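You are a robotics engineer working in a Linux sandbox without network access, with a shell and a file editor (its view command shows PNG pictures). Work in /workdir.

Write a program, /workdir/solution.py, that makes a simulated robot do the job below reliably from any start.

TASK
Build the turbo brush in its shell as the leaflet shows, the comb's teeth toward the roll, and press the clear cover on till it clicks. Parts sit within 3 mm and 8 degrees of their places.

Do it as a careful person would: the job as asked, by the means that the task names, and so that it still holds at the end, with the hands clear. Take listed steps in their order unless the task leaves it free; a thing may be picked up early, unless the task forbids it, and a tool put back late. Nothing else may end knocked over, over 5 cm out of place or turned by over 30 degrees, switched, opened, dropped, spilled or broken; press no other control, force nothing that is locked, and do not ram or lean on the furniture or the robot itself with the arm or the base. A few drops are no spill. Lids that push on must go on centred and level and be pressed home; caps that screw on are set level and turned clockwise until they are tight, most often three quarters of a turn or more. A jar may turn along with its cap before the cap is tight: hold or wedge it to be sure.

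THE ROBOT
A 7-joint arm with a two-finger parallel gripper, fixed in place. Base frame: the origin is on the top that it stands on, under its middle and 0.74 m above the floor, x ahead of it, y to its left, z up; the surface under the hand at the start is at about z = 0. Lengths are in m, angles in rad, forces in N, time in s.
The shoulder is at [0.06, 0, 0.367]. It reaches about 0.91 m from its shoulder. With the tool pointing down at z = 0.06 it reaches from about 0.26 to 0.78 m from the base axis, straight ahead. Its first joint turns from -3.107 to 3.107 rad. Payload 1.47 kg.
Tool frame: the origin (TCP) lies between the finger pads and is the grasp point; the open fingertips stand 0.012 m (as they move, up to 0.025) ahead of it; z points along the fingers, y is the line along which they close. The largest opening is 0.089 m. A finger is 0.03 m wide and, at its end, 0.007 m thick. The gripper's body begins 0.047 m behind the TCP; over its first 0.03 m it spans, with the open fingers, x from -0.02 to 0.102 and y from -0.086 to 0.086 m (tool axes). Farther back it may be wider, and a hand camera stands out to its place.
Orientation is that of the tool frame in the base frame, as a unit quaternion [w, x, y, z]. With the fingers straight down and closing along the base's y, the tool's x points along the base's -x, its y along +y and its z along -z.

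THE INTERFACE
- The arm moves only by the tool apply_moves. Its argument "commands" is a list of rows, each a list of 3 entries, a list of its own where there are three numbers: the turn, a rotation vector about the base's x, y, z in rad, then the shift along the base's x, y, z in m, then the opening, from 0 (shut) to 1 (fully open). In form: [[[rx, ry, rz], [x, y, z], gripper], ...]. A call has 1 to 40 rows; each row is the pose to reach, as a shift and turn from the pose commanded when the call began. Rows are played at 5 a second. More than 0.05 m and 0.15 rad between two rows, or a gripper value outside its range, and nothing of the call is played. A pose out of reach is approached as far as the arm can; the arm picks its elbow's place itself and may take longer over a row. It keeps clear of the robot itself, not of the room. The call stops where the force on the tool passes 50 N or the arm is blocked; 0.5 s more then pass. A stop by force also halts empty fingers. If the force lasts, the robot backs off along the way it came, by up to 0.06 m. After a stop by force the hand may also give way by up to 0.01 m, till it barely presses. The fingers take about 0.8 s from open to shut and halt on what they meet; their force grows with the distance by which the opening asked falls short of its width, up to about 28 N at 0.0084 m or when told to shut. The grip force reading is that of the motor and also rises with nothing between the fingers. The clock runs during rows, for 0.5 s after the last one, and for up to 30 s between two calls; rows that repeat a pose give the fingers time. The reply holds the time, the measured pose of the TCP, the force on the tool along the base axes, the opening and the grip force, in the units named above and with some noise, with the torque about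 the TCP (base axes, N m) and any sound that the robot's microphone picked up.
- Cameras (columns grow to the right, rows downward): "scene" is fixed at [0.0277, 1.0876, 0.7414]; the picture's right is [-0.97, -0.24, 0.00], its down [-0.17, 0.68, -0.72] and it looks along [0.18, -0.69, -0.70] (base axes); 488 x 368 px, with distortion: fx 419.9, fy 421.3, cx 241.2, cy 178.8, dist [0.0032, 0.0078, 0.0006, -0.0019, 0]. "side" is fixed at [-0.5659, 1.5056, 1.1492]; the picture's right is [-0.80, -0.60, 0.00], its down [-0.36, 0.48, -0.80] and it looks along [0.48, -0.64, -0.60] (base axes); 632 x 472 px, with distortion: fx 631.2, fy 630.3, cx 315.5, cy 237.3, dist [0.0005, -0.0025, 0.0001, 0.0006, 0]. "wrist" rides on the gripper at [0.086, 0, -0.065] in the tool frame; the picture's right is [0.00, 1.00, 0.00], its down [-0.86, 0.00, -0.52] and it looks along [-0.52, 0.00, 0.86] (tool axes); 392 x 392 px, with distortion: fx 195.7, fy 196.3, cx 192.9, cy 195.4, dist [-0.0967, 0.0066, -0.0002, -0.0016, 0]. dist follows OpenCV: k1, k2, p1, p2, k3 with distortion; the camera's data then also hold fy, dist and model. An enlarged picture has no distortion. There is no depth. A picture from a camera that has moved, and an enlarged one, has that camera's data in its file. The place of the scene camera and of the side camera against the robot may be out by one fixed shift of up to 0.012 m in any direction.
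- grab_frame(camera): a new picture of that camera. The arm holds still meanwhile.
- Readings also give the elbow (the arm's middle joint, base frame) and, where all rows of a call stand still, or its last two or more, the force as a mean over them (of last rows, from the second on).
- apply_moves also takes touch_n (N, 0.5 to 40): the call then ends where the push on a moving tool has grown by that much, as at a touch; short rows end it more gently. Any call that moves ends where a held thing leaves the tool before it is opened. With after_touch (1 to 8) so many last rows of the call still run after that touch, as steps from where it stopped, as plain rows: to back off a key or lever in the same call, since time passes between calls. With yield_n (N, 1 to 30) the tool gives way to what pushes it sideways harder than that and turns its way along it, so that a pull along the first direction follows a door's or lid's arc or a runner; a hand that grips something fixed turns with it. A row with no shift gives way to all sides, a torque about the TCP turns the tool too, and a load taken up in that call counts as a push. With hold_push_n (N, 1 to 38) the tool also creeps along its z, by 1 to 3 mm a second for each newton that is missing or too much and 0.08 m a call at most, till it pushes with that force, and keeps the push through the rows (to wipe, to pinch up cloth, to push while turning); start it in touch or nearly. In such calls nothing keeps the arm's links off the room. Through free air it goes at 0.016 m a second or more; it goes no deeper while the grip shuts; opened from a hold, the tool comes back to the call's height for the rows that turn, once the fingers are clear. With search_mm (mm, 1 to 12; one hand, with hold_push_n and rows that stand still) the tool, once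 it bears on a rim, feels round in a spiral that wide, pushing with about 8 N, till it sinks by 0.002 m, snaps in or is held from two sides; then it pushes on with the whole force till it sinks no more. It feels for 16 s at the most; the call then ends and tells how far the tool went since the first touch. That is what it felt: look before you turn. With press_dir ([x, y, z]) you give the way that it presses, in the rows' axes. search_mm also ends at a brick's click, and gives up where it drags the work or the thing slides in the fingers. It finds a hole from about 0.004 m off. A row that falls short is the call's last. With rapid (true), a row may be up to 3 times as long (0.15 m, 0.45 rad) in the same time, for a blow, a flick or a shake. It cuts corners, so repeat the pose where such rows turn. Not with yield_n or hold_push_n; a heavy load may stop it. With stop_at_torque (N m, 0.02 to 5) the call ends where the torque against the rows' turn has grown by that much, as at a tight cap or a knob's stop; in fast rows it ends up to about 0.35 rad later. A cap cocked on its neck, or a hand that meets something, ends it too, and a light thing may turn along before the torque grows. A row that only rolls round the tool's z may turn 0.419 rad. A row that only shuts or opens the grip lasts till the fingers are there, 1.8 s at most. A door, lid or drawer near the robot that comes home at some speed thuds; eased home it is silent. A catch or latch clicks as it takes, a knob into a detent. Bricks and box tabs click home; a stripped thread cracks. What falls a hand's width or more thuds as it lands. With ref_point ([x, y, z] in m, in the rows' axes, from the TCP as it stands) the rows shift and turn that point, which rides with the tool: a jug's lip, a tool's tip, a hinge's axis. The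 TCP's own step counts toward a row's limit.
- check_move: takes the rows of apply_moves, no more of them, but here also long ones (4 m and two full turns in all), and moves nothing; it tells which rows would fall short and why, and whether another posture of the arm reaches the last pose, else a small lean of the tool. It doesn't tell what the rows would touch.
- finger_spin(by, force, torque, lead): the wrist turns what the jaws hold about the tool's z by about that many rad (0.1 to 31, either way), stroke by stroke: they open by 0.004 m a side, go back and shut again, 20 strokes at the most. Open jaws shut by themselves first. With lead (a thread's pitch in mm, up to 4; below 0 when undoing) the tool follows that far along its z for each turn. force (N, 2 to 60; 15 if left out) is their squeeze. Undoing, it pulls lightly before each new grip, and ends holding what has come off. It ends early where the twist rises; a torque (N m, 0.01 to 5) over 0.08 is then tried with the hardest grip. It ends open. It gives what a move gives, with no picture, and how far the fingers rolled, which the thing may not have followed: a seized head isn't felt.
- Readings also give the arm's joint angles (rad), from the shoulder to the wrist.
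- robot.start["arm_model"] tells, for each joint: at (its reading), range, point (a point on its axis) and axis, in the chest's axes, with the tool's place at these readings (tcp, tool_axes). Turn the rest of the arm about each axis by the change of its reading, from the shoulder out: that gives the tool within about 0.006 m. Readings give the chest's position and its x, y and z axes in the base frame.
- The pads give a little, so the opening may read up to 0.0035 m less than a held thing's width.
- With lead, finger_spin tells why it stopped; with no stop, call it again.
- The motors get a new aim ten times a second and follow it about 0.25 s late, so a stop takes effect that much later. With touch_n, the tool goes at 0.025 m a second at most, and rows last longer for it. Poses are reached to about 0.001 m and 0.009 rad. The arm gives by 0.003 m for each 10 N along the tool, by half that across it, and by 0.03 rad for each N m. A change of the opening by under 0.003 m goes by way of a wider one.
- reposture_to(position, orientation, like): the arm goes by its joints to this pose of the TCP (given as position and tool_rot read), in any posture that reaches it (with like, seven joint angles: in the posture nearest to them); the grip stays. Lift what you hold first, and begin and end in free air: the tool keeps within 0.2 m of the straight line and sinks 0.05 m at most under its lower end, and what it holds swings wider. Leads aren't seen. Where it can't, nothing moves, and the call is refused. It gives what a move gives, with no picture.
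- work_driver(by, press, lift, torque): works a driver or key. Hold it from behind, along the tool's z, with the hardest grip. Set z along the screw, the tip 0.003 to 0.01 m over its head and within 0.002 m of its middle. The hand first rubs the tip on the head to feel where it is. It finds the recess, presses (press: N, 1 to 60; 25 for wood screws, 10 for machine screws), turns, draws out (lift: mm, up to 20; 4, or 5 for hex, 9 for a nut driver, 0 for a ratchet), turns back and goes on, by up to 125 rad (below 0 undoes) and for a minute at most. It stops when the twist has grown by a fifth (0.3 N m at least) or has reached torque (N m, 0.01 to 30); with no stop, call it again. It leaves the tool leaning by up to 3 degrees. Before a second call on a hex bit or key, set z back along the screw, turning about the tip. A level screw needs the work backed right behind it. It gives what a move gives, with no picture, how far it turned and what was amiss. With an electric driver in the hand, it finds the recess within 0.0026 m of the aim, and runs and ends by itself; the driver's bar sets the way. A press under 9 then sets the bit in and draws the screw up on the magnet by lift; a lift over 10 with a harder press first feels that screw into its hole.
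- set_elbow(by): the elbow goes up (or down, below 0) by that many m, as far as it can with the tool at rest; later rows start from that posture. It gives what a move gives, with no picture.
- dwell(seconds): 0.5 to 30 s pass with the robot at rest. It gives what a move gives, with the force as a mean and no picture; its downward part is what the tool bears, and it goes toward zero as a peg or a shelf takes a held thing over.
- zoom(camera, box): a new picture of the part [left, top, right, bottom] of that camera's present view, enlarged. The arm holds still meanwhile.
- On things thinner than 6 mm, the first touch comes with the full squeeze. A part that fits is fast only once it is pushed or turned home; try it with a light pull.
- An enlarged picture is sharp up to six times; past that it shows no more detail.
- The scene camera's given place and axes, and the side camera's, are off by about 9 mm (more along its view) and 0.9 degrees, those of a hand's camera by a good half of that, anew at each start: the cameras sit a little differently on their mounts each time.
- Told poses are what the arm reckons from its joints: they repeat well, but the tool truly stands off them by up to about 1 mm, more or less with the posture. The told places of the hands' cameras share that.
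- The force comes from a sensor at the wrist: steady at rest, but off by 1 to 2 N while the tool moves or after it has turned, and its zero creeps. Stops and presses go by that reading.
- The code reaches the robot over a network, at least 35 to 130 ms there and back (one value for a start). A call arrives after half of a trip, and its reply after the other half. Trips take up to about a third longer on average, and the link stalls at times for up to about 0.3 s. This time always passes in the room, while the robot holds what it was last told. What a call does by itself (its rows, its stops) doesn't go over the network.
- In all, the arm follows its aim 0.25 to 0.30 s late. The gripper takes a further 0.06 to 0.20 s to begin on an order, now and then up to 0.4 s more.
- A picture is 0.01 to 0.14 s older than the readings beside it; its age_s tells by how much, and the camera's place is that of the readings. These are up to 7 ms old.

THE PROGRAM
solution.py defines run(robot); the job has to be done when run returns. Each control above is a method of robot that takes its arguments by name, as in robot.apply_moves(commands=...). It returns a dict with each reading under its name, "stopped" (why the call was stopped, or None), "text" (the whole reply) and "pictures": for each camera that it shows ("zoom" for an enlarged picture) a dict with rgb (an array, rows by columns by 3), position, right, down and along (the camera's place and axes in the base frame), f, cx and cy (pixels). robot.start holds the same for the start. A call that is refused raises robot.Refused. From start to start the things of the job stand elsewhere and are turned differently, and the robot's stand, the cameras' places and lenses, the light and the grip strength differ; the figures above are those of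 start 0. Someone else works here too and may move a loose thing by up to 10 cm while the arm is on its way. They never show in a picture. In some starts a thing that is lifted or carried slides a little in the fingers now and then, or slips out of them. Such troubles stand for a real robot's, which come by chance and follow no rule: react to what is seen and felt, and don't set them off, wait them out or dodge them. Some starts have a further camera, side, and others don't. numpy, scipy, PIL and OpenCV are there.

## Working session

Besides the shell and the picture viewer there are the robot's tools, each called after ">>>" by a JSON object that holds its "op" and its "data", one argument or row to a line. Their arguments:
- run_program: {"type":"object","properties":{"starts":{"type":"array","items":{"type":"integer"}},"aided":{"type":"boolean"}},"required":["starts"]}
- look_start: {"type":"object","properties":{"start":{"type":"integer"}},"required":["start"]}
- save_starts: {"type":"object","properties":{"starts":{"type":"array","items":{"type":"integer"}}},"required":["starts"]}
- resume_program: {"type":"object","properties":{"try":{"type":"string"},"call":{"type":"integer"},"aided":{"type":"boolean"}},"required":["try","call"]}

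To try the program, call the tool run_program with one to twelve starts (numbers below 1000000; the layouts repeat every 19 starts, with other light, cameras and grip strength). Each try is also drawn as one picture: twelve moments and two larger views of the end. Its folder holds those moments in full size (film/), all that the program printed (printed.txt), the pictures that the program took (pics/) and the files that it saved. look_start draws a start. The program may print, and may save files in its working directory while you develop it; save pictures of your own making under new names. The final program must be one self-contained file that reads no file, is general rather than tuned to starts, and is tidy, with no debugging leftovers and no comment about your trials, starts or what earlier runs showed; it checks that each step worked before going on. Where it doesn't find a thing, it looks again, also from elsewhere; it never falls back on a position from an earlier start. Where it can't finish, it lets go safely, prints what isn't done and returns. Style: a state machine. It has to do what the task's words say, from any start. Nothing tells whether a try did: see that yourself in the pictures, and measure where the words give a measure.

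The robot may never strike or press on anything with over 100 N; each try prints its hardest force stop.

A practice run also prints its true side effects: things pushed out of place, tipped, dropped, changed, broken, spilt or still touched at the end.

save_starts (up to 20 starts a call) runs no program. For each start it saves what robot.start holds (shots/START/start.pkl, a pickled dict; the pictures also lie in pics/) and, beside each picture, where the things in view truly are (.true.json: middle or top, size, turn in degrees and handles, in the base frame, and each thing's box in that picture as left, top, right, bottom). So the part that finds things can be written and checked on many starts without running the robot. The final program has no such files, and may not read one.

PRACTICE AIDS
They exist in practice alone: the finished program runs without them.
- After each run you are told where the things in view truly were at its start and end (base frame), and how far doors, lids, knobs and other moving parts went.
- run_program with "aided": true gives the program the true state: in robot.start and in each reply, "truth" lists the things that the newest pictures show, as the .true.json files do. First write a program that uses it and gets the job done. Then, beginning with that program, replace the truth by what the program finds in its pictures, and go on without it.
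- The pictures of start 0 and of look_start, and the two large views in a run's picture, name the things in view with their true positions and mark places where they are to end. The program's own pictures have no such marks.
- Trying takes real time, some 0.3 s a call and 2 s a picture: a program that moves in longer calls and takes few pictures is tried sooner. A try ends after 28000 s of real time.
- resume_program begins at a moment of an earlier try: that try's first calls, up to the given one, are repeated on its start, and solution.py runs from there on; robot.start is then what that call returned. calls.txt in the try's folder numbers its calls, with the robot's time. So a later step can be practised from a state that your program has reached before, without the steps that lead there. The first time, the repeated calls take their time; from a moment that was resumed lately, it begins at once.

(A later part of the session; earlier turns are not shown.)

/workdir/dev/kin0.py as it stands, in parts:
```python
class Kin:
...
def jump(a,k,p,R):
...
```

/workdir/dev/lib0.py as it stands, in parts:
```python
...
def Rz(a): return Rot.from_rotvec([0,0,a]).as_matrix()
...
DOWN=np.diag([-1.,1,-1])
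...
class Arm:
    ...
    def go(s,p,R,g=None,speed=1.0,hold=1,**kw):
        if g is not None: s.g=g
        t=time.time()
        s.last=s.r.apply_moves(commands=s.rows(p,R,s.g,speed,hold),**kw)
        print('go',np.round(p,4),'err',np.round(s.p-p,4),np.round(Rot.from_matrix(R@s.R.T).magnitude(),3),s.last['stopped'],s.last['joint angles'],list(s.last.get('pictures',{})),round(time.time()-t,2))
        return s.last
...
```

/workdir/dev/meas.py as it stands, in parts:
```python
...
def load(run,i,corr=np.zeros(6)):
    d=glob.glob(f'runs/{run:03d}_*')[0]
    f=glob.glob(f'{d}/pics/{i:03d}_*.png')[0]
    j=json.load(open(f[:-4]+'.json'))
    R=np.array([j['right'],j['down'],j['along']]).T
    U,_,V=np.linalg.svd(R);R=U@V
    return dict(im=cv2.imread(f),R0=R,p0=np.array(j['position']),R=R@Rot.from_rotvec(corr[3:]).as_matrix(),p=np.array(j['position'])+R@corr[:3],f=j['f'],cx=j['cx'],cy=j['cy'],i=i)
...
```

```bash
cd /workdir; ls; ls dev runs; cat dev/lib0.py dev/kin0.py; cat dev/meas.py dev/mont.py
```

```text
dev
pics
runs
shots
solution.py
start0
dev:
c6.npy
c7.npy
cal1.py
cal2.py
cal3.py
e1.py
kin0.py
lib0.py
meas.py
mont.py
s1.py
s2.py

runs:
002_start10
003_start10
004_start18
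005_start18
006_start18
007_start10
008_start10
009_start10
010_start10
011_start10
012_start10
import numpy as np, time, pickle
from scipy.spatial.transform import Rotation as Rot
def qR(q): return Rot.from_quat([q[1],q[2],q[3],q[0]]).as_matrix()
def Rq(R):
    q=Rot.from_matrix(R).as_quat(); return [float(q[3]),float(q[0]),float(q[1]),float(q[2])]
def Rz(a): return Rot.from_rotvec([0,0,a]).as_matrix()
def Ry(a): return Rot.from_rotvec([0,a,0]).as_matrix()
def Rx(a): return Rot.from_rotvec([a,0,0]).as_matrix()
DOWN=np.diag([-1.,1,-1])
CAM=np.array([0.086,0,-0.065])
class Arm:
    def __init__(s,robot):
        s.r=robot; s.last=robot.start; s.g=1.0; s.log=[]
    @property
    def p(s): return np.array(s.last['position'],float)
    @property
    def R(s): return qR(s.last['tool_rot'])
    def rows(s,p,R,g,speed=1.0,hold=1):
        dp=np.array(p)-s.p; rv=Rot.from_matrix(R@s.R.T).as_rotvec()
        n=int(np.ceil(max(np.linalg.norm(dp)/0.045,np.linalg.norm(rv)/0.14,1e-6)/speed))
        rows=[[list(map(float,rv*k/n)),list(map(float,dp*k/n)),float(g)] for k in range(1,n+1)]
        return rows+[rows[-1]]*hold
    def go(s,p,R,g=None,speed=1.0,hold=1,**kw):
        if g is not None: s.g=g
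        t=time.time()
        s.last=s.r.apply_moves(commands=s.rows(p,R,s.g,speed,hold),**kw)
        print('go',np.round(p,4),'err',np.round(s.p-p,4),np.round(Rot.from_matrix(R@s.R.T).magnitude(),3),s.last['stopped'],s.last['joint angles'],list(s.last.get('pictures',{})),round(time.time()-t,2))
        return s.last
    def zoomat(s,P,z,cam=None):
        cam=dict(s.r.start['pictures']['wrist']); R=s.R; cam.update(position=s.p+R@CAM,right=R[:,1],down=R@[-0.8556,0,-0.5175],along=R@[-0.5175,0,0.8556])
        d=np.array(P)-cam['position']; x,y=d@cam['right']/(d@cam['along']),d@cam['down']/(d@cam['along'])
        r2=x*x+y*y;k=1+cam['dist'][0]*r2+cam['dist'][1]*r2*r2
        u,v=cam['cx']+cam['f']*x*k,cam['cy']+cam['fy']*y*k
        h=196/z
        u=np.clip(u,h,392-h);v=np.clip(v,h,392-h)
        t=time.time()
        r=s.r.zoom(camera='wrist',box=[int(u-h),int(v-h),int(u+h),int(v+h)])
        p=r['pictures']['zoom']
        return p
def view(P,dist,yaw,tilt=0.0):
    """tool pose whose camera looks at P from dist; tilt 0: camera looks straight down; 0.544: tool straight down"""
    R=Rz(yaw)@Ry(0.544-tilt)@DOWN
    al=R@np.array([-0.5175,0,0.8556])
    c=np.array(P)-dist*al
    return c-R@CAM,R
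class Kin:
    def __init__(s,start):
        m=start['arm_model']; C=np.array(start['chest position'],float)
        s.at=np.array(m['at']); s.lo,s.hi=np.array(m['range']).T
        s.pt=np.array(m['point'])+C; s.ax=np.array(m['axis']); s.ax/=np.linalg.norm(s.ax,axis=1)[:,None]
        s.p0=np.array(m['tcp'])+C; s.R0=np.array(m['tool_axes']).T
    def fk(s,q):
        R=np.eye(3);t=np.zeros(3);P=[];A=[]
        Rs=Rot.from_rotvec(s.ax*(q-s.at)[:,None]).as_matrix()
        for i in range(7):
            P.append(R@s.pt[i]+t);A.append(R@s.ax[i])
            t=t+R@(s.pt[i]-Rs[i]@s.pt[i]);R=R@Rs[i]
        return R@s.p0+t,R@s.R0,np.array(P),np.array(A)
    def ik(s,p,R,q=None):
        az=np.arctan2(p[1],p[0]-0.06)
        if q is None:
            yaw=np.arctan2(-R[0,1],R[1,1])
            q=np.array([az,0.2,0,2.0,0,1.0,(az-yaw)%(2*np.pi)-np.pi])
        q=q.copy()
        for it in range(60):
            pp,RR,P,A=s.fk(q)
            e=np.r_[p-pp,0.3*Rot.from_matrix(R@RR.T).as_rotvec(),-0.01*q[2]]
            J=np.vstack([np.cross(A,pp-P).T,0.3*A.T,[0,0,0.01,0,0,0,0]])
            dq=np.linalg.solve(J.T@J+1e-5*np.eye(7),J.T@e); dq*=min(1,0.4/np.abs(dq).max())
            q+=dq; q[6]=(q[6]+np.pi)%(2*np.pi)-np.pi; q=np.clip(q,s.lo+0.02,s.hi-0.02)
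            if np.abs(dq).max()<1e-4: break
        return q,np.linalg.norm(e[:6])
def jump(a,k,p,R):
    q,e=k.ik(p,R); t=time.time(); t0=a.last['time']
    try:
        a.last=a.r.reposture_to(position=list(map(float,p)),orientation=Rq(R),like=list(map(float,q)))
    except a.r.Refused as x:
        print('REFUSED',x,q,e); return False
    print('jump',np.round(p,3),'ik',np.round(q,2),round(e,4),'got',np.round(a.last['joint angles'],2),'err',np.round(a.p-p,4),round(Rot.from_matrix(R@a.R.T).magnitude(),3),'model',np.round(k.fk(np.array(a.last['joint angles']))[0]-a.p,4),'T',round(a.last['time']-t0,1),round(time.time()-t,1),a.last['stopped'])
    return True
import cv2,json,glob,numpy as np
from scipy.spatial.transform import Rotation as Rot
from scipy.optimize import least_squares
def Rz(a): return Rot.from_rotvec([0,0,a]).as_matrix()
def load(run,i,corr=np.zeros(6)):
    d=glob.glob(f'runs/{run:03d}_*')[0]
    f=glob.glob(f'{d}/pics/{i:03d}_*.png')[0]
    j=json.load(open(f[:-4]+'.json'))
    R=np.array([j['right'],j['down'],j['along']]).T
    U,_,V=np.linalg.svd(R);R=U@V
    return dict(im=cv2.imread(f),R0=R,p0=np.array(j['position']),R=R@Rot.from_rotvec(corr[3:]).as_matrix(),p=np.array(j['position'])+R@corr[:3],f=j['f'],cx=j['cx'],cy=j['cy'],i=i)
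def ids(run):
    d=glob.glob(f'runs/{run:03d}_*')[0]
    return [int(f.split('/')[-1][:3]) for f in sorted(glob.glob(d+'/pics/*zoom.png'))]
def proj(c,P,corr=None):
    R,p=c['R'],c['p']
    if corr is not None: R=c['R0']@Rot.from_rotvec(corr[3:]).as_matrix(); p=c['p0']+c['R0']@corr[:3]
    q=(np.atleast_2d(P)-p)@R
    return q[:,:2]/q[:,2:]*c['f']+[c['cx'],c['cy']]
def ray(c,uv):
    d=c['R']@[(uv[0]-c['cx'])/c['f'],(uv[1]-c['cy'])/c['f'],1]; return d/np.linalg.norm(d)
def onz(c,uv,z):
    d=ray(c,uv); return c['p']+d*(z-c['p'][2])/d[2]
def ortho(c,O,X,Y,w,h,s):
    """picture of the plane through O spanned by X (right), Y (up); s px per mm"""
    u,v=np.meshgrid((np.arange(int(w*s))+.5)/s-w/2,h/2-(np.arange(int(h*s))+.5)/s)
    P=O+u[...,None]*1e-3*X+v[...,None]*1e-3*Y
    uv=proj(c,P.reshape(-1,3)).reshape(*u.shape,2).astype(np.float32)
    im=cv2.remap(c['im'],uv[...,0],uv[...,1],cv2.INTER_CUBIC)
    m=(uv.min(-1)>0)&(uv.max(-1)<391)
    return im,m
def grid(im,cx,cy,w,h,s,step=5):
    for g in range(-400,401,step):
        u=int(round((g-cx+w/2)*s-.5)); v=int(round((cy+h/2-g)*s-.5))
        if 0<=u<im.shape[1]:
            im[::5,u]=(0,255,255); cv2.putText(im,str(g),(u+2,12),0,0.4,(0,255,0),1)
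        if 0<=v<im.shape[0]:
            im[v,::5]=(0,255,255); cv2.putText(im,str(g),(2,v-2),0,0.4,(0,255,0),1)
    return im
def section(cams,O,R,axis,val,cu,cv,w,h,s,gamma=0.5,step=5):
    """axis 'x': plane x=val with (y,z); 'y': (x,z); 'z': (x,y)"""
    i,j,k={'x':(1,2,0),'y':(0,2,1),'z':(0,1,2)}[axis]
    acc=0;W=0
    for c in cams:
        im,m=ortho(c,O+1e-3*(R[:,i]*cu+R[:,j]*cv+R[:,k]*val),R[:,i],R[:,j],w,h,s)
        acc=acc+im*m[...,None].astype(float);W=W+m[...,None]
    im=(255*(acc/np.maximum(W,1)/255)**gamma).astype(np.uint8)
    im=grid(im,cu,cv,w,h,s,step); cv2.putText(im,f'{axis}={val}',(30,30),0,0.6,(0,0,255),2)
    return im
import cv2,sys,glob,numpy as np
def mont(fs,out,cols=4,s=392,label=True):
    ims=[]
    for f in fs:
        i=cv2.imread(f) if isinstance(f,str) else f
        k=s/max(i.shape[:2]); 
        if abs(k-1)>1e-3: i=cv2.resize(i,None,fx=k,fy=k,interpolation=cv2.INTER_CUBIC if k>1 else cv2.INTER_AREA)
        o=np.zeros((s,s,3),np.uint8);o[:i.shape[0],:i.shape[1]]=i[:s,:s]
        if label and isinstance(f,str): cv2.putText(o,f.split('/')[-1][:-4],(3,14),0,0.45,(0,255,255),1)
        ims.append(o)
    while len(ims)%cols: ims.append(np.zeros_like(ims[0]))
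    cv2.imwrite(out,np.vstack([np.hstack(ims[r:r+cols]) for r in range(0,len(ims),cols)]))
if __name__=='__main__':
    run=glob.glob(f'runs/{int(sys.argv[1]):03d}_*')[0]
    ids=[]
    for a in sys.argv[2].split(','):
        if '-' in a: x,y=a.split('-'); ids+=range(int(x),int(y)+1)
        else: ids.append(int(a))
    fs=[f for i in ids for f in sorted(glob.glob(f'{run}/pics/{i:03d}_*.png'))]
    mont(fs,sys.argv[5] if len(sys.argv)>5 else 'pics/m1.png',int(sys.argv[3]) if len(sys.argv)>3 else 4,int(sys.argv[4]) if len(sys.argv)>4 else 392)
```

```bash
cd /workdir; cat shots/10/pics/000_scene.true.json; cat dev/e1.py
```

```text
{"time_s": 0.0, "things": [{"name": "red comb", "centre": [0.306, -0.026, 0.024], "size": [0.1, 0.007, 0.03], "yaw": -114.0, "tilt": 0, "foot_top_z": [0.009, 0.039], "box": [276, 153, 292, 185]}, {"name": "bearing block", "centre": [0.308, 0.201, 0.013], "size": [0.008, 0.016, 0.025], "yaw": -43.0, "tilt": 0, "foot_top_z": [0.0, 0.025], "box": [291, 241, 301, 257]}, {"name": "bearing block", "centre": [0.307, 0.048, 0.022], "size": [0.008, 0.016, 0.025], "yaw": -48.0, "tilt": 0, "foot_top_z": [0.009, 0.034], "box": [282, 185, 291, 200]}, {"name": "small brush roll", "centre": [0.538, 0.328, 0.034], "size": [0.148, 0.033, 0.033], "yaw": -129.0, "tilt": 11, "foot_top_z": [0.015, 0.053], "box": [119, 270, 191, 336]}, {"name": "green turbine", "centre": [0.601, 0.279, 0.034], "size": [0.089, 0.043, 0.043], "yaw": -129.0, "tilt": 15, "foot_top_z": [0.008, 0.06], "box": [94, 257, 144, 303]}, {"name": "orange gear", "centre": [0.698, 0.256, 0.034], "size": [0.03, 0.034, 0.034], "yaw": -129.0, "tilt": 11, "foot_top_z": [0.014, 0.054], "box": [52, 260, 71, 283]}, {"name": "hose neck", "centre": [0.615, 0.106, 0.019], "size": [0.041, 0.066, 0.041], "yaw":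 -165.0, "tilt": 149, "foot_top_z": [-0.01, 0.049], "box": [114, 198, 140, 237]}, {"name": "clear turbo brush cover", "centre": [0.37, -0.162, 0.029], "size": [0.172, 0.136, 0.058], "yaw": -140.0, "tilt": 0, "foot_top_z": [0.0, 0.058], "box": [214, 115, 294, 172]}, {"name": "turbo brush shell", "centre": [0.462, 0.097, 0.026], "size": [0.172, 0.164, 0.033], "yaw": -135.0, "tilt": 0, "foot_top_z": [0.009, 0.042], "box": [171, 186, 268, 258]}, {"name": "turbo brush leaflet", "centre": [0.662, -0.149, 0.133], "size": [0.42, 0.193, 0.265], "yaw": -134.0, "tilt": 0, "foot_top_z": [0.0, 0.265], "box": [-8, 13, 216, 215]}, {"name": "comb board", "centre": [0.278, -0.014, 0.011], "size": [0.15, 0.1, 0.022], "yaw": -114.0, "tilt": 0, "foot_top_z": [0.0, 0.022], "box": [263, 157, 327, 208]}, {"name": "axle board", "centre": [0.611, 0.269, 0.019], "size": [0.17, 0.26, 0.037], "yaw": -129.0, "tilt": 0, "foot_top_z": [0.0, 0.037], "box": [24, 228, 211, 368]}]}def run(robot):
    a=Arm(robot);k=Kin(robot.start)
    P=np.array([0.36,0.3,0.06]); R=Rz(1.0)@DOWN
    jump(a,k,P,R)
    cmd=np.zeros(3)
    def st(tag,r):
        print(tag,'cmd',np.round(cmd*1e3,2),'got',np.round((np.array(r['position'])-P)*1e3,2),np.round(Rot.from_matrix(qR(r['tool_rot'])@R.T).as_rotvec()*1e3,0),r['force'],r['finger_gap'],r['stopped'])
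    for i in range(2): st('dwell',robot.dwell(seconds=0.5))
    for d in ([0,0,0],[.3,0,0],[.3,0,0],[.3,0,0],[-.3,0,0],[-.3,0,0],[0,.5,0],[0,.5,0],[0,-.5,0],[0,-.5,0],[10,0,0],[0,0,0],[0,0,-20],[0,0,0],[0,0,20],[0,0,0]):
        d=np.array(d)*1e-3;cmd+=d
        st('mv',robot.apply_moves(commands=[[[0,0,0],list(d),0.1]]*2))
    st('dwell',robot.dwell(seconds=2))
    for tn in (2,4):
        r=robot.apply_moves(commands=[[[0,0,0],[0,0,-0.002*i],0.1] for i in range(1,25)],touch_n=tn); st('touch',r); print(r['text'])
        st('dwell',robot.dwell(seconds=1))
        st('zero',robot.apply_moves(commands=[[[0,0,0],[0,0,0],0.1]]*3))
        st('up',robot.apply_moves(commands=[[[0,0,0],[0,0,0.01],0.1]]*3))
```

>>> {"op": "look_start", "data": {
  "start": 10
}}

```text
time: 0.0
position: [0.4625, -0.0038, 0.291]
tool_rot: [0.0, 0.0, 1.0, 0.0]
force: [0.0, 0.0, 0.0]
wrist_torque: [0.0, 0.0, 0.0]
finger_gap: 0.0887
grasp_force: 0.0
joint angles: [1.299, -0.536, -1.185, 2.313, -0.555, 1.115, -2.705]
elbow: [0.0712, -0.141, 0.629]
chest position: [-0.0001, 0.0002, 0.367]
chest axes: [[1.0, -0.0002, 0.0], [0.0002, 1.0, 0.0], [0.0, 0.0, 1.0]]
pictures: runs/013_start10/pics/000_scene.png, runs/013_start10/pics/000_wrist.png, runs/013_start10/pics/000_side.png
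```

```bash
cd /workdir; cat runs/012_start10/printed.txt | tail -20; cat runs/012_start10/calls.txt | head; python3 -c "
import pickle
s=pickle.load(open('shots/10/start.pkl','rb'))
print(s.keys()); print(s['text'])
"
```

```text
dwell cmd [10.3  0.   0. ] got [ 10.7  -0.3 -34.8] [-0.  4. -1.] [-0.1, -0.2, 0.3] 0.0092 None
zero cmd [10.3  0.   0. ] got [ 10.7  -0.3 -34.8] [-0.  4. -1.] [-0.1, -0.1, 0.4] 0.0092 None
up cmd [10.3  0.   0. ] got [  9.9   0.  -25.1] [-0.  4. -1.] [-0.1, -0.1, -0.3] 0.0092 None
touch cmd [10.3  0.   0. ] got [ 10.6  -0.3 -34.8] [-0.  4. -1.] [-0.4, 0.1, 0.8] 0.0092 stopped in row 7: the force on the tool changed by as much as was asked; the commanded pose now lies on the row's line, as far along as the tool got
time: 39.3
position: [0.3706, 0.2997, 0.0252]
tool_rot: [-0.002, -0.479, 0.878, 0.001]
force: [-0.4, 0.1, 0.8]
wrist_torque: [-0.04, 0.0, 0.0]
finger_gap: 0.0092
grasp_force: 0.0
joint angles: [0.906, 0.567, -0.103, 2.339, 0.239, 0.248, 2.728]
elbow: [0.1881, 0.1548, 0.586]
joints allow a turn about the tool's z of: [1.047, -6.283]
chest position: [-0.0001, 0.0002, 0.367]
chest axes: [[1.0, 0.0, 0.0], [0.0, 1.0, 0.0], [0.0, 0.0, 1.0]]
stopped in row 7: the force on the tool changed by as much as was asked; the commanded pose now lies on the row's line, as far along as the tool got
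dwell cmd [10.3  0.   0. ] got [ 10.6  -0.3 -34.8] [-0.  4. -1.] [-0.1, 0.2, 0.5] 0.0092 None
zero cmd [10.3  0.   0. ] got [ 10.6  -0.3 -34.8] [-0.  4. -1.] [-0.1, 0.0, 0.6] 0.0092 None
up cmd [10.3  0.   0. ] got [  9.8   0.  -24.9] [-0.  4. -1.] [0.0, 0.1, 0.0] 0.0092 None
1 7.1 s reposture_to
2 8.1 s dwell
3 9.2 s dwell
4 11.0 s apply_moves
5 12.0 s apply_moves
6 13.0 s apply_moves
7 14.0 s apply_moves
8 15.0 s apply_moves
9 16.0 s apply_moves
10 17.0 s apply_moves
dict_keys(['stopped', 'text', 'time', 'position', 'tool_rot', 'force', 'wrist_torque', 'finger_gap', 'grasp_force', 'joint angles', 'elbow', 'chest position', 'chest axes', 'pictures', 'arm_model'])
time: 0.0
position: [0.4625, -0.0038, 0.291]
tool_rot: [0.0, 0.0, 1.0, 0.0]
force: [0.0, 0.0, 0.0]
wrist_torque: [0.0, 0.0, 0.0]
finger_gap: 0.0887
grasp_force: 0.0
joint angles: [1.299, -0.536, -1.185, 2.313, -0.555, 1.115, -2.705]
elbow: [0.0712, -0.141, 0.629]
chest position: [-0.0001, 0.0002, 0.367]
chest axes: [[1.0, -0.0002, 0.0], [0.0002, 1.0, 0.0], [0.0, 0.0, 1.0]]
```

```bash
cd /workdir; python3 -c "
import cv2
a=cv2.imread('runs/013_start10/pics/000_scene.png');b=cv2.imread('runs/013_start10/pics/000_wrist.png');c=cv2.imread('runs/013_start10/pics/000_side.png')
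print(a.shape,b.shape,c.shape)
import numpy as np
H=784
f=lambda i:cv2.resize(i,None,fx=H/i.shape[0],fy=H/i.shape[0],interpolation=cv2.INTER_CUBIC)
cv2.imwrite('pics/m1.png',np.hstack([f(a),f(b)]))
"
```

```text
(368, 488, 3) (392, 392, 3) (472, 632, 3)
```

View /workdir/pics/m1.png

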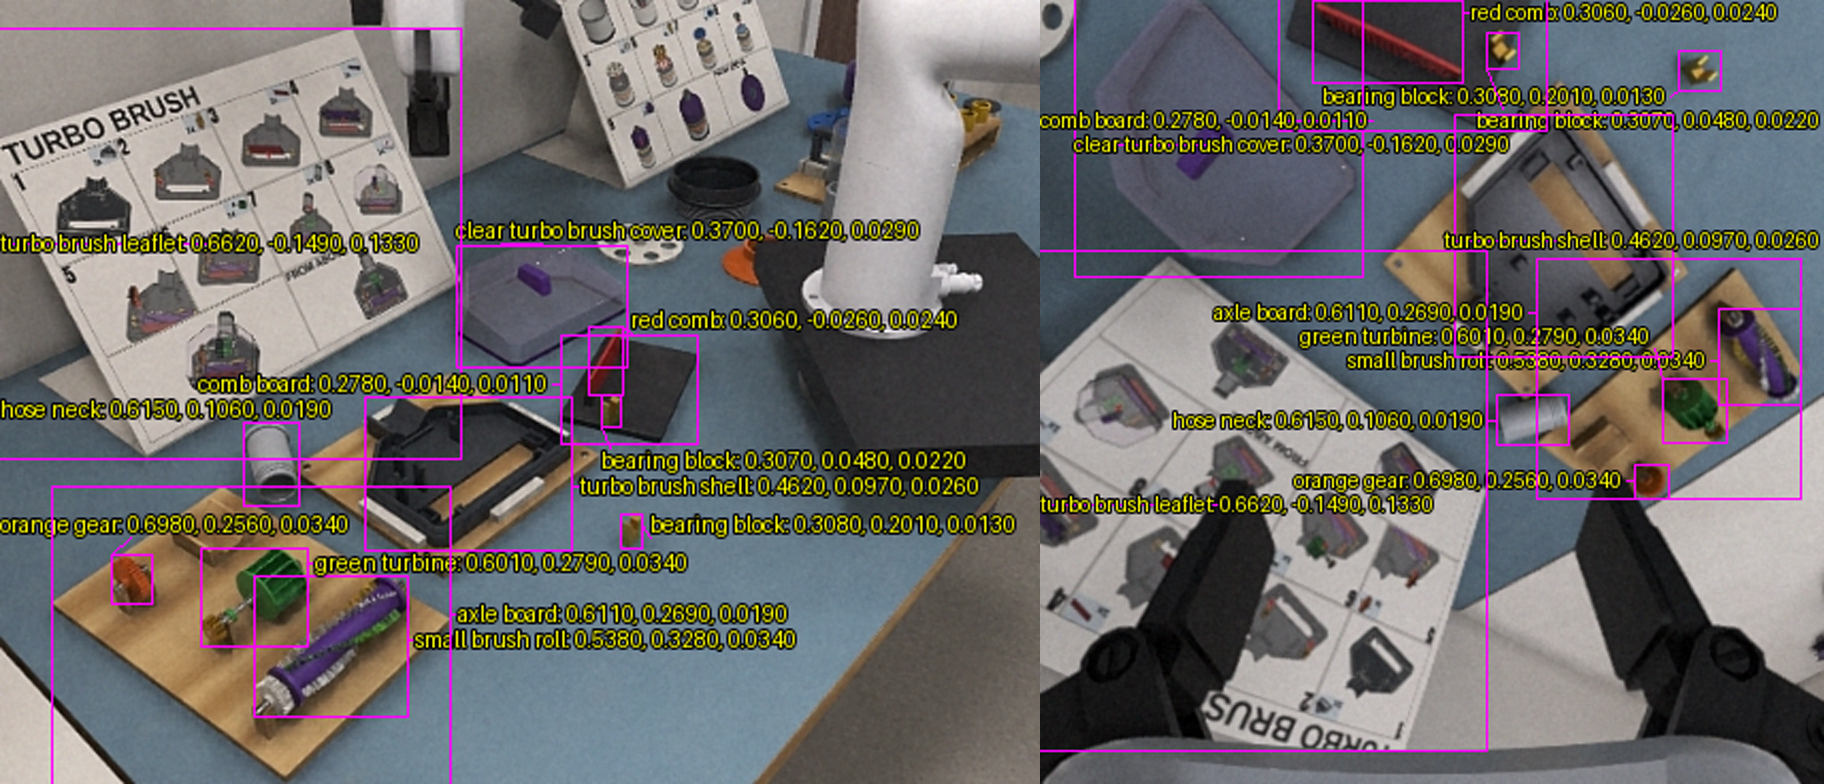

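```bash
cd /workdir; python3 -c "
import numpy as np
print(np.load('dev/c7.npy'))
"; cat dev/cal2.py | head -60; head -30 runs/007_start10/printed.txt | cut -c1-300
```

```text
[ 0.0007719  -0.00124063  0.00365758 -0.00765939 -0.00390695  0.00536527
  0.46326571  0.22257771  0.01000195  0.58601328  0.0996132   0.00970495
  0.33602004  0.09566139  0.00991123  0.45879375 -0.02735164  0.00983645]
import sys; sys.path.insert(0,'dev')
from meas import *
def cal(run,S,Y,maxid):
    scr=[np.array(S)+Rz(Y)@[x,y,-0.017] for x in (-0.087,0.087) for y in (-0.084,0.084)]
    obs=[]
    for rn,i in [(rn,i) for rn,mx in run for i in ids(rn) if i<=mx]:
        c=load(rn,i)
        if c['f']<800: continue
        hsv=cv2.cvtColor(cv2.GaussianBlur(c['im'],(0,0),0.7),cv2.COLOR_BGR2HSV)
        b=cv2.GaussianBlur(c['im'].astype(np.float32),(0,0),0.7)
        wood=((b[...,2]-b[...,0])/(b.sum(-1)+1)>0.085).astype(np.uint8)
        cs,h=cv2.findContours(wood,cv2.RETR_CCOMP,cv2.CHAIN_APPROX_NONE)
        for k,ct in enumerate(cs):
            if h[0][k][3]<0 or len(ct)<30: continue
            e=cv2.fitEllipse(ct)
            if abs(cv2.contourArea(ct)/(np.pi*e[1][0]*e[1][1]/4)-1)>0.03: continue
            P=onz(c,e[0],0.009)
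            d=[np.linalg.norm((P-s)[:2]) for s in scr]
            if min(d)<0.025 and max(e[1])<90: obs.append((c,int(np.argmin(d)),np.array(e[0]),e[1]))
    def res(x): return np.concatenate([(proj(c,x[6+3*k:9+3*k],x[:6])[0]-uv)*0.25e3/c['f'] for c,k,uv,_ in obs])
    r=least_squares(res,np.r_[np.zeros(6),np.ravel(scr)],x_scale=1e-3)
    print(len(obs),'corr',np.round(r.x[:6]*1e3,2),'rms mm',np.sqrt(np.mean(r.fun**2)))
    P=r.x[6:].reshape(4,3); print(np.round((P-[S[0],S[1],0])@Rz(Y)*1e3,2))
    for (c,k,uv,e),rr in zip(obs,r.fun.reshape(-1,2)): print(c['i'],k,np.round(rr,2),np.round(max(e)/c['f']*(P[k]-c['p'])@c['R'][:,2]*1e3,2))
    return r.x
np.save('dev/c7.npy',cal([(9,99)],[0.462,0.097,0.026],np.radians(-135),37))
np.save('dev/c7.npy',cal([(7,37),(9,99)],[0.462,0.097,0.026],np.radians(-135),37))CHECK {'stopped': None, 'text': 'every row is in reach', 'every row is in reach': '', 'pictures': {}}
go [0.502  0.097  0.1759] err [-0.0002  0.0003 -0.0005] 0.002 None [2.538, -0.857, -2.142, 1.686, -0.487, 1.517, -2.571] [] 0.75
CHECK {'stopped': None, 'text': 'every row is in reach', 'every row is in reach': '', 'pictures': {}}
go [0.4104 0.097  0.1722] err [ 0.0002 -0.0001  0.0003] 0.003 None [1.566, -0.318, -1.353, 2.635, -0.59, 0.606, -2.433] [] 1.09
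CHECK {'stopped': None, 'text': 'every row is in reach', 'every row is in reach': '', 'pictures': {}}
go [0.462  0.1338 0.1767] err [-0.0001 -0.0002  0.0002] 0.005 None [2.346, -0.204, -2.051, 2.416, -0.239, 0.628, -1.096] [] 1.6
CHECK {'stopped': None, 'text': 'every row is in reach', 'every row is in reach': '', 'pictures': {}}
go [0.4988 0.0971 0.1767] err [ 0.0002 -0.0002 -0.0003] 0.004 None [2.595, -0.213, -2.381, 2.344, -0.265, 0.616, 0.414] [] 1.56
CHECK {'stopped': None, 'text': 'every row is in reach', 'every row is in reach': '', 'pictures': {}}
go [0.4698 0.061  0.1767] err [-0.0001 -0.0001  0.0002] 0.002 None [2.567, -0.101, -2.409, 2.436, -0.192, 0.635, 1.67] [] 1.56
CHECK {'stopped': None, 'text': 'every row is in reach', 'every row is in reach': '', 'pictures': {}}
go [ 0.3486 -0.045   0.1414] err [-0.0005  0.0004  0.0001] 0.005 None [2.424, 0.108, -2.58, 2.745, 0.159, 0.644, 0.119] [] 1.17
CHECK {'stopped': None, 'text': 'every row is in reach', 'every row is in reach': '', 'pictures': {}}
go [0.325  0.0166 0.1414] err [ 0.0008 -0.0006 -0.    ] 0.003 None [2.628, 0.278, -2.419, 2.896, 0.103, 0.548, -1.056] [] 1.59
CHECK {'stopped': None, 'text': 'every row is in reach', 'every row is in reach': '', 'pictures': {}}
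go [ 0.2898 -0.0625  0.1439] err [-0.0005  0.0005  0.0001] 0.004 None [2.354, 0.255, -2.972, 2.951, 0.88, 0.784, -2.519] [] 1.21
CHECK {'stopped': None, 'text': "would fall short: row 10, 11, 12, 13 (row 10: the arm would meet the robot's body; short by 0.004 m and 0.122 rad; another posture of the arm reaches the last pose)", 'would fall short': "row 10, 11, 12, 13 (row 10: the arm would meet the robot's body; short by 0.004
go [ 0.2634 -0.007   0.1414] err [ 0.0078 -0.0165  0.0006] 0.511 None [2.735, 0.574, -2.752, 3.157, 0.637, 0.557, -2.876] [] 1.14
CHECK {'stopped': None, 'text': 'every row is in reach', 'every row is in reach': '', 'pictures': {}}
go [0.3372 0.1738 0.1129] err [ 0.0005  0.0003 -0.0004] 0.007 None [2.611, -0.305, -2.327, 2.55, 0.391, 0.702, -2.442] [] 0.95
CHECK {'stopped': None, 'text': 'every row is in reach', 'every row is in reach': '', 'pictures': {}}
go [0.269  0.2374 0.1064] err [-0.0001 -0.0008  0.0003] 0.003 None [3.081, -0.19, -2.128, 2.679, -0.962, 0.648, -0.578] [] 1.2
CHECK {'stopped': None, 'text': 'every row is in reach', 'every row is in reach': '', 'pictures': {}}
go [0.3444 0.24   0.1064] err [-0.      0.0003 -0.0001] 0.011 None [2.857, -0.658, -2.124, 2.232, -0.679, 1.058, 0.419] [] 1.3
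CHECK {'stopped': None, 'text': 'every row is in reach', 'every row is in reach': '', 'pictures': {}}
go [0.3418 0.2007 0.1151] err [ 0.0002 -0.0001 -0.0003] 0.004 None [2.512, -0.361, -2.011, 2.567, -0.443, 0.604, 0.892] [] 1.18
CHECK {'stopped': None, 'text': 'every row is in reach', 'every row is in reach': '', 'pictures': {}}
go [ 0.4124 -0.2125  0.1694] err [-0.0004  0.0007  0.001 ] 0.004 None [1.473, -0.379, -2.021, 2.299, -0.382, 0.866, 0.595] [] 1.85
CHECK {'stopped': None, 'text': 'every row is in reach', 'every row is in reach': '', 'pictures': {}}
go [ 0.4205 -0.1196  0.1694] err [ 0.0004 -0.0008 -0.0006] 0.005 None [1.426, -0.464, -1.686, 2.436, -0.773, 0.915, -0.384] [] 2.0
```

```bash
cd /workdir; cat > dev/e2.py <<'EOF'
def tip(gap): return 0.059098+np.sqrt(0.055**2-(gap/2-0.009)**2)+0.061-0.15
S=np.array([0.46173,0.09692,0]); SY=np.radians(-135.07)
def run(robot):
    a=Arm(robot);k=Kin(robot.start)
    T={t['name']+(str(i) if t['name']=='bearing block' else ''):t for i,t in enumerate(robot.start['truth'])}
    print(list(T))
    def show(tag,r): print(tag,np.round((np.array(r['position'])-S)@Rz(SY)*1e3,1),'F',r['force'],'gap',r['finger_gap'],r['grasp_force'],r['stopped'],[l for l in r['text'].split('\n') if 'sound' in l or 'heard' in l or 'click' in l])
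    def rel(d,g,n=1,hold=1,**kw):
        d=np.array(d,float)
        rows=[[[0,0,0],list(d*i/n),g] for i in range(1,n+1)]; rows+=[rows[-1]]*hold
        a.last=robot.apply_moves(commands=rows,**kw); a.g=g; return a.last
    def truth(names):
        r=robot.grab_frame(camera='scene')
        for t in r['truth']:
            if any(n in t['name'] for n in names): print('   TRUE',t['name'],np.round((np.array(t['centre'])-S)@Rz(SY)*1e3,1),round(t['yaw']-np.degrees(SY)),t['tilt'],t['foot_top_z'])
    def move(name,pick,ypick,w,opn,place,yplace,rel_open,tn=4):
        # pick/place: fingertip centre
        up=np.array([0,0,1.])
        R=Rz(ypick)@DOWN; p=np.array(pick)+up*tip(w)
        rel([0,0,0],opn/0.089)
        jump(a,k,p+up*0.1,R)
        a.go(p+up*0.03,R); robot.zoom(camera='wrist',box=[98,150,294,346])
        a.go(p,R,speed=0.3); show('at',a.last)
        show('shut',rel([0,0,0],0,hold=0)); show('held',rel([0,0,0],0,hold=0))
        show('lift',rel([0,0,0.1],0,n=8)); robot.zoom(camera='wrist',box=[98,150,294,346]); truth([name])
        R=Rz(SY+yplace)@DOWN; p=S+Rz(SY)@np.array(place)+up*tip(w)
        jump(a,k,p+up*0.1,R)
        a.go(p+up*0.025,R,hold=2); robot.zoom(camera='wrist',box=[98,150,294,346]); truth([name]); show('over',a.last)
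        r=rel([0,0,-0.03],0,n=15,hold=0,touch_n=tn); show('touch',r); print('   want',np.round((p-S)@Rz(SY)*1e3,1)); truth([name])
        show('press',rel([0,0,-0.003],0,n=3,hold=2)); truth([name])
        if name=='cover':
            for i in range(6): show('press',rel([0,0,-0.002],0,n=2,hold=2))
        show('back',rel([0,0,0.003],0,n=1,hold=1))
        show('open',rel([0,0,0],rel_open/0.089,hold=1))
        show('up',rel([0,0,0.1],rel_open/0.089,n=8)); robot.zoom(camera='wrist',box=[98,150,294,346]); truth([name])
    c=lambda n:np.array(T[n]['centre']); y=lambda n:np.radians(T[n]['yaw'])
    b=[n for n in T if 'block' in n]
    for n,sx in zip(b,(1,-1)):
        move('block',c(n)+[0,0,0.0025],y(n)+np.pi/2,0.008,0.03,[sx*0.0675,-0.0458,0.028],np.pi/2,0.016)
    n='red comb'; move('comb',c(n)+Rz(y(n))@[0,-0.002,0.007],y(n),0.003,0.03,[0,-0.0695,0.035],0,0.012)
    n='small brush roll'; move('roll',c(n)+[0,0,-0.004],y(n),0.028,0.05,[0,-0.0458,0.024],0,0.036)
    n='orange gear'; move('gear',c(n)+Rz(y(n))@[-0.001,0,0.010],y(n)+np.pi/2,0.008,0.03,[-0.0575,-0.016,0.045],np.pi/2,0.016)
    n='green turbine'; move('turbine',c(n)+Rz(y(n))@[0.0165,0,-0.006],y(n),0.042,0.06,[-0.011+0.0165,0.0112,0.029],0,0.048)
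    n='hose neck'; move('neck',c(n)+[0,0,-0.005],y(n)+np.pi/2,0.036,0.06,[0,0.073,0.031],np.pi/2,0.045)
    n='clear turbo brush cover'; move('cover',c(n)+Rz(y(n))@[0,-0.0045,0.017],y(n)+np.pi/2,0.014,0.04,[0,-0.0185,0.068],np.pi/2,0.03,tn=6)
EOF
cat dev/lib0.py dev/kin0.py dev/e2.py > solution.py
```

```text
(no output)
```

>>> {"op": "run_program", "data": {
  "starts": [10],
  "aided": true
}}

```text
start 10: the program ran to its end; ended at 220 s after 190 calls; force stops 0; side effects: none; picture: runs/014_start10/film.png
truly, at the start (base frame, m): red comb middle [0.306, -0.026, 0.024], turned -114.0 degrees; bearing block middle [0.308, 0.201, 0.013], turned -43.0 degrees; bearing block middle [0.307, 0.048, 0.022], turned -48.0 degrees; small brush roll middle [0.538, 0.328, 0.034], turned -129.0 degrees; green turbine middle [0.601, 0.279, 0.034], turned -129.0 degrees; orange gear middle [0.698, 0.256, 0.034], turned -129.0 degrees; hose neck middle [0.615, 0.106, 0.019], turned -165.0 degrees; clear turbo brush cover middle [0.37, -0.162, 0.029], turned -140.0 degrees; turbo brush shell middle [0.462, 0.097, 0.026], turned -135.0 degrees; turbo brush leaflet middle [0.662, -0.149, 0.133], turned -134.0 degrees; comb board middle [0.278, -0.014, 0.011], turned -114.0 degrees; axle board middle [0.611, 0.269, 0.019], turned -129.0 degrees
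truly, at the end (base frame, m): red comb middle [0.415, 0.144, 0.028], turned -135.0 degrees; bearing block middle [0.382, 0.081, 0.026], turned -135.0 degrees; bearing block middle [0.478, 0.177, 0.026], turned -135.0 degrees; small brush roll middle [0.431, 0.13, 0.034], turned -135.0 degrees; green turbine middle [0.482, 0.101, 0.036], turned -135.0 degrees; orange gear middle [0.491, 0.148, 0.041], turned -135.0 degrees; hose neck middle [0.515, 0.045, 0.035], turned -135.0 degrees; clear turbo brush cover middle [0.452, 0.107, 0.05], turned -135.0 degrees; turbo brush shell middle [0.462, 0.097, 0.026], turned -135.0 degrees; comb board middle [0.278, -0.014, 0.011], turned -114.0 degrees; axle board middle [0.612, 0.268, 0.019], turned -129.0 degrees; turbo brush leaflet middle [0.662, -0.149, 0.133], turned -134.0 degrees
 74.4 35. ] 0 152 [0.007, 0.062]
jump [ 0.367 -0.159  0.171] ik [-0.48 -0.11 -0.    2.68 -0.    0.57 -2.75] 0.0 got [-0.46 -0.11 -0.02  2.68  0.    0.57 -2.76] err [-0.0003 -0.0006 -0.0004] 0.007 model [0.0004 0.0004 0.0003] T 1.4 0.9 None
go [ 0.3671 -0.1586  0.1011] err [-0.0001  0.001  -0.0001] 0.007 None [-0.452, 0.134, -0.021, 2.697, -0.009, 0.312, -2.728] [] 0.72
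go [ 0.3671 -0.1586  0.0711] err [-0.0001 -0.      0.0006] 0.007 None [-0.468, 0.25, -0.009, 2.688, 0.0, 0.199, -2.749] [] 0.57
at [247.5 114.   71.7] F [0.4, 0.2, -0.1] gap 0.0394 0.1 None []
shut [247.5 114.   71.7] F [0.7, -0.2, -0.1] gap 0.0139 28.0 None []
held [247.5 114.   71.7] F [0.7, -0.5, -0.2] gap 0.0139 28.3 None []
lift [247.9 114.4 171.4] F [0.4, -0.1, -1.0] gap 0.0139 28.2 None []
   TRUE clear turbo brush cover [248.5 119.2 129. ] -5 0 [0.1, 0.158]
jump [0.449 0.11  0.193] ik [ 0.28  0.01 -0.    2.46 -0.    0.67 -2.08] 0.0 got [-0.09  0.01  0.36  2.46 -0.    0.68 -2.08] err [ 0.     -0.0005  0.    ] 0.002 model [-0.0006  0.001  -0.0003] T 2.6 2.5 None
go [0.4487 0.11   0.1181] err [-0.0002  0.0003  0.0002] 0.001 None [-0.065, 0.225, 0.321, 2.491, -0.164, 0.442, -1.958] [] 1.35
   TRUE clear turbo brush cover [ -0.2 -14.   75. ] 0 0 [0.046, 0.105]
over [-1.000e-01 -1.880e+01  1.183e+02] F [-0.1, -0.1, -0.7] gap 0.0139 28.0 None []
touch [ -0.1 -18.5  93.1] F [0.0, 0.4, -3.5] gap 0.0139 28.1 stopped in row 15: the force on the tool changed by as much as was asked; the commanded pose now lies on the row's line, as far along as the tool got ['heard: snap']
   want [ -0.  -18.5  93.1]
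   TRUE clear turbo brush cover [ -0.2 -14.   50. ] 0 0 [0.021, 0.08]
press [ -0.2 -18.3  92.8] F [-1.7, -0.7, 2.3] gap 0.0139 27.9 None []
   TRUE clear turbo brush cover [ -0.9 -13.3  50. ] 0 0 [0.021, 0.079]
press [ -0.2 -18.3  92.8] F [-3.7, -1.2, 7.8] gap 0.0139 28.2 None []
press [ -0.2 -18.3  92.8] F [-6.0, -1.6, 13.4] gap 0.0139 27.7 None []
press [ -0.2 -18.3  92.8] F [-8.1, -2.4, 18.7] gap 0.0139 27.8 None []
press [ -0.3 -18.2  92.8] F [-10.2, -2.8, 24.2] gap 0.0139 28.3 None []
press [ -0.3 -18.2  92.8] F [-12.6, -3.6, 29.2] gap 0.0139 28.4 None []
press [ -0.4 -18.2  92.8] F [-13.9, -4.1, 34.6] gap 0.0139 28.1 None []
back [ -0.3 -18.2  92.8] F [-9.1, -3.3, 26.0] gap 0.0139 28.0 None []
open [ -0.1 -18.4  92.7] F [0.0, 0.1, -0.1] gap 0.0303 0.1 None []
up [ -0.2 -18.8 182.5] F [0.0, 0.2, -0.6] gap 0.0303 0.2 None []
   TRUE clear turbo brush cover [ -0.2 -14.   50. ] 0 0 [0.021, 0.079]
```

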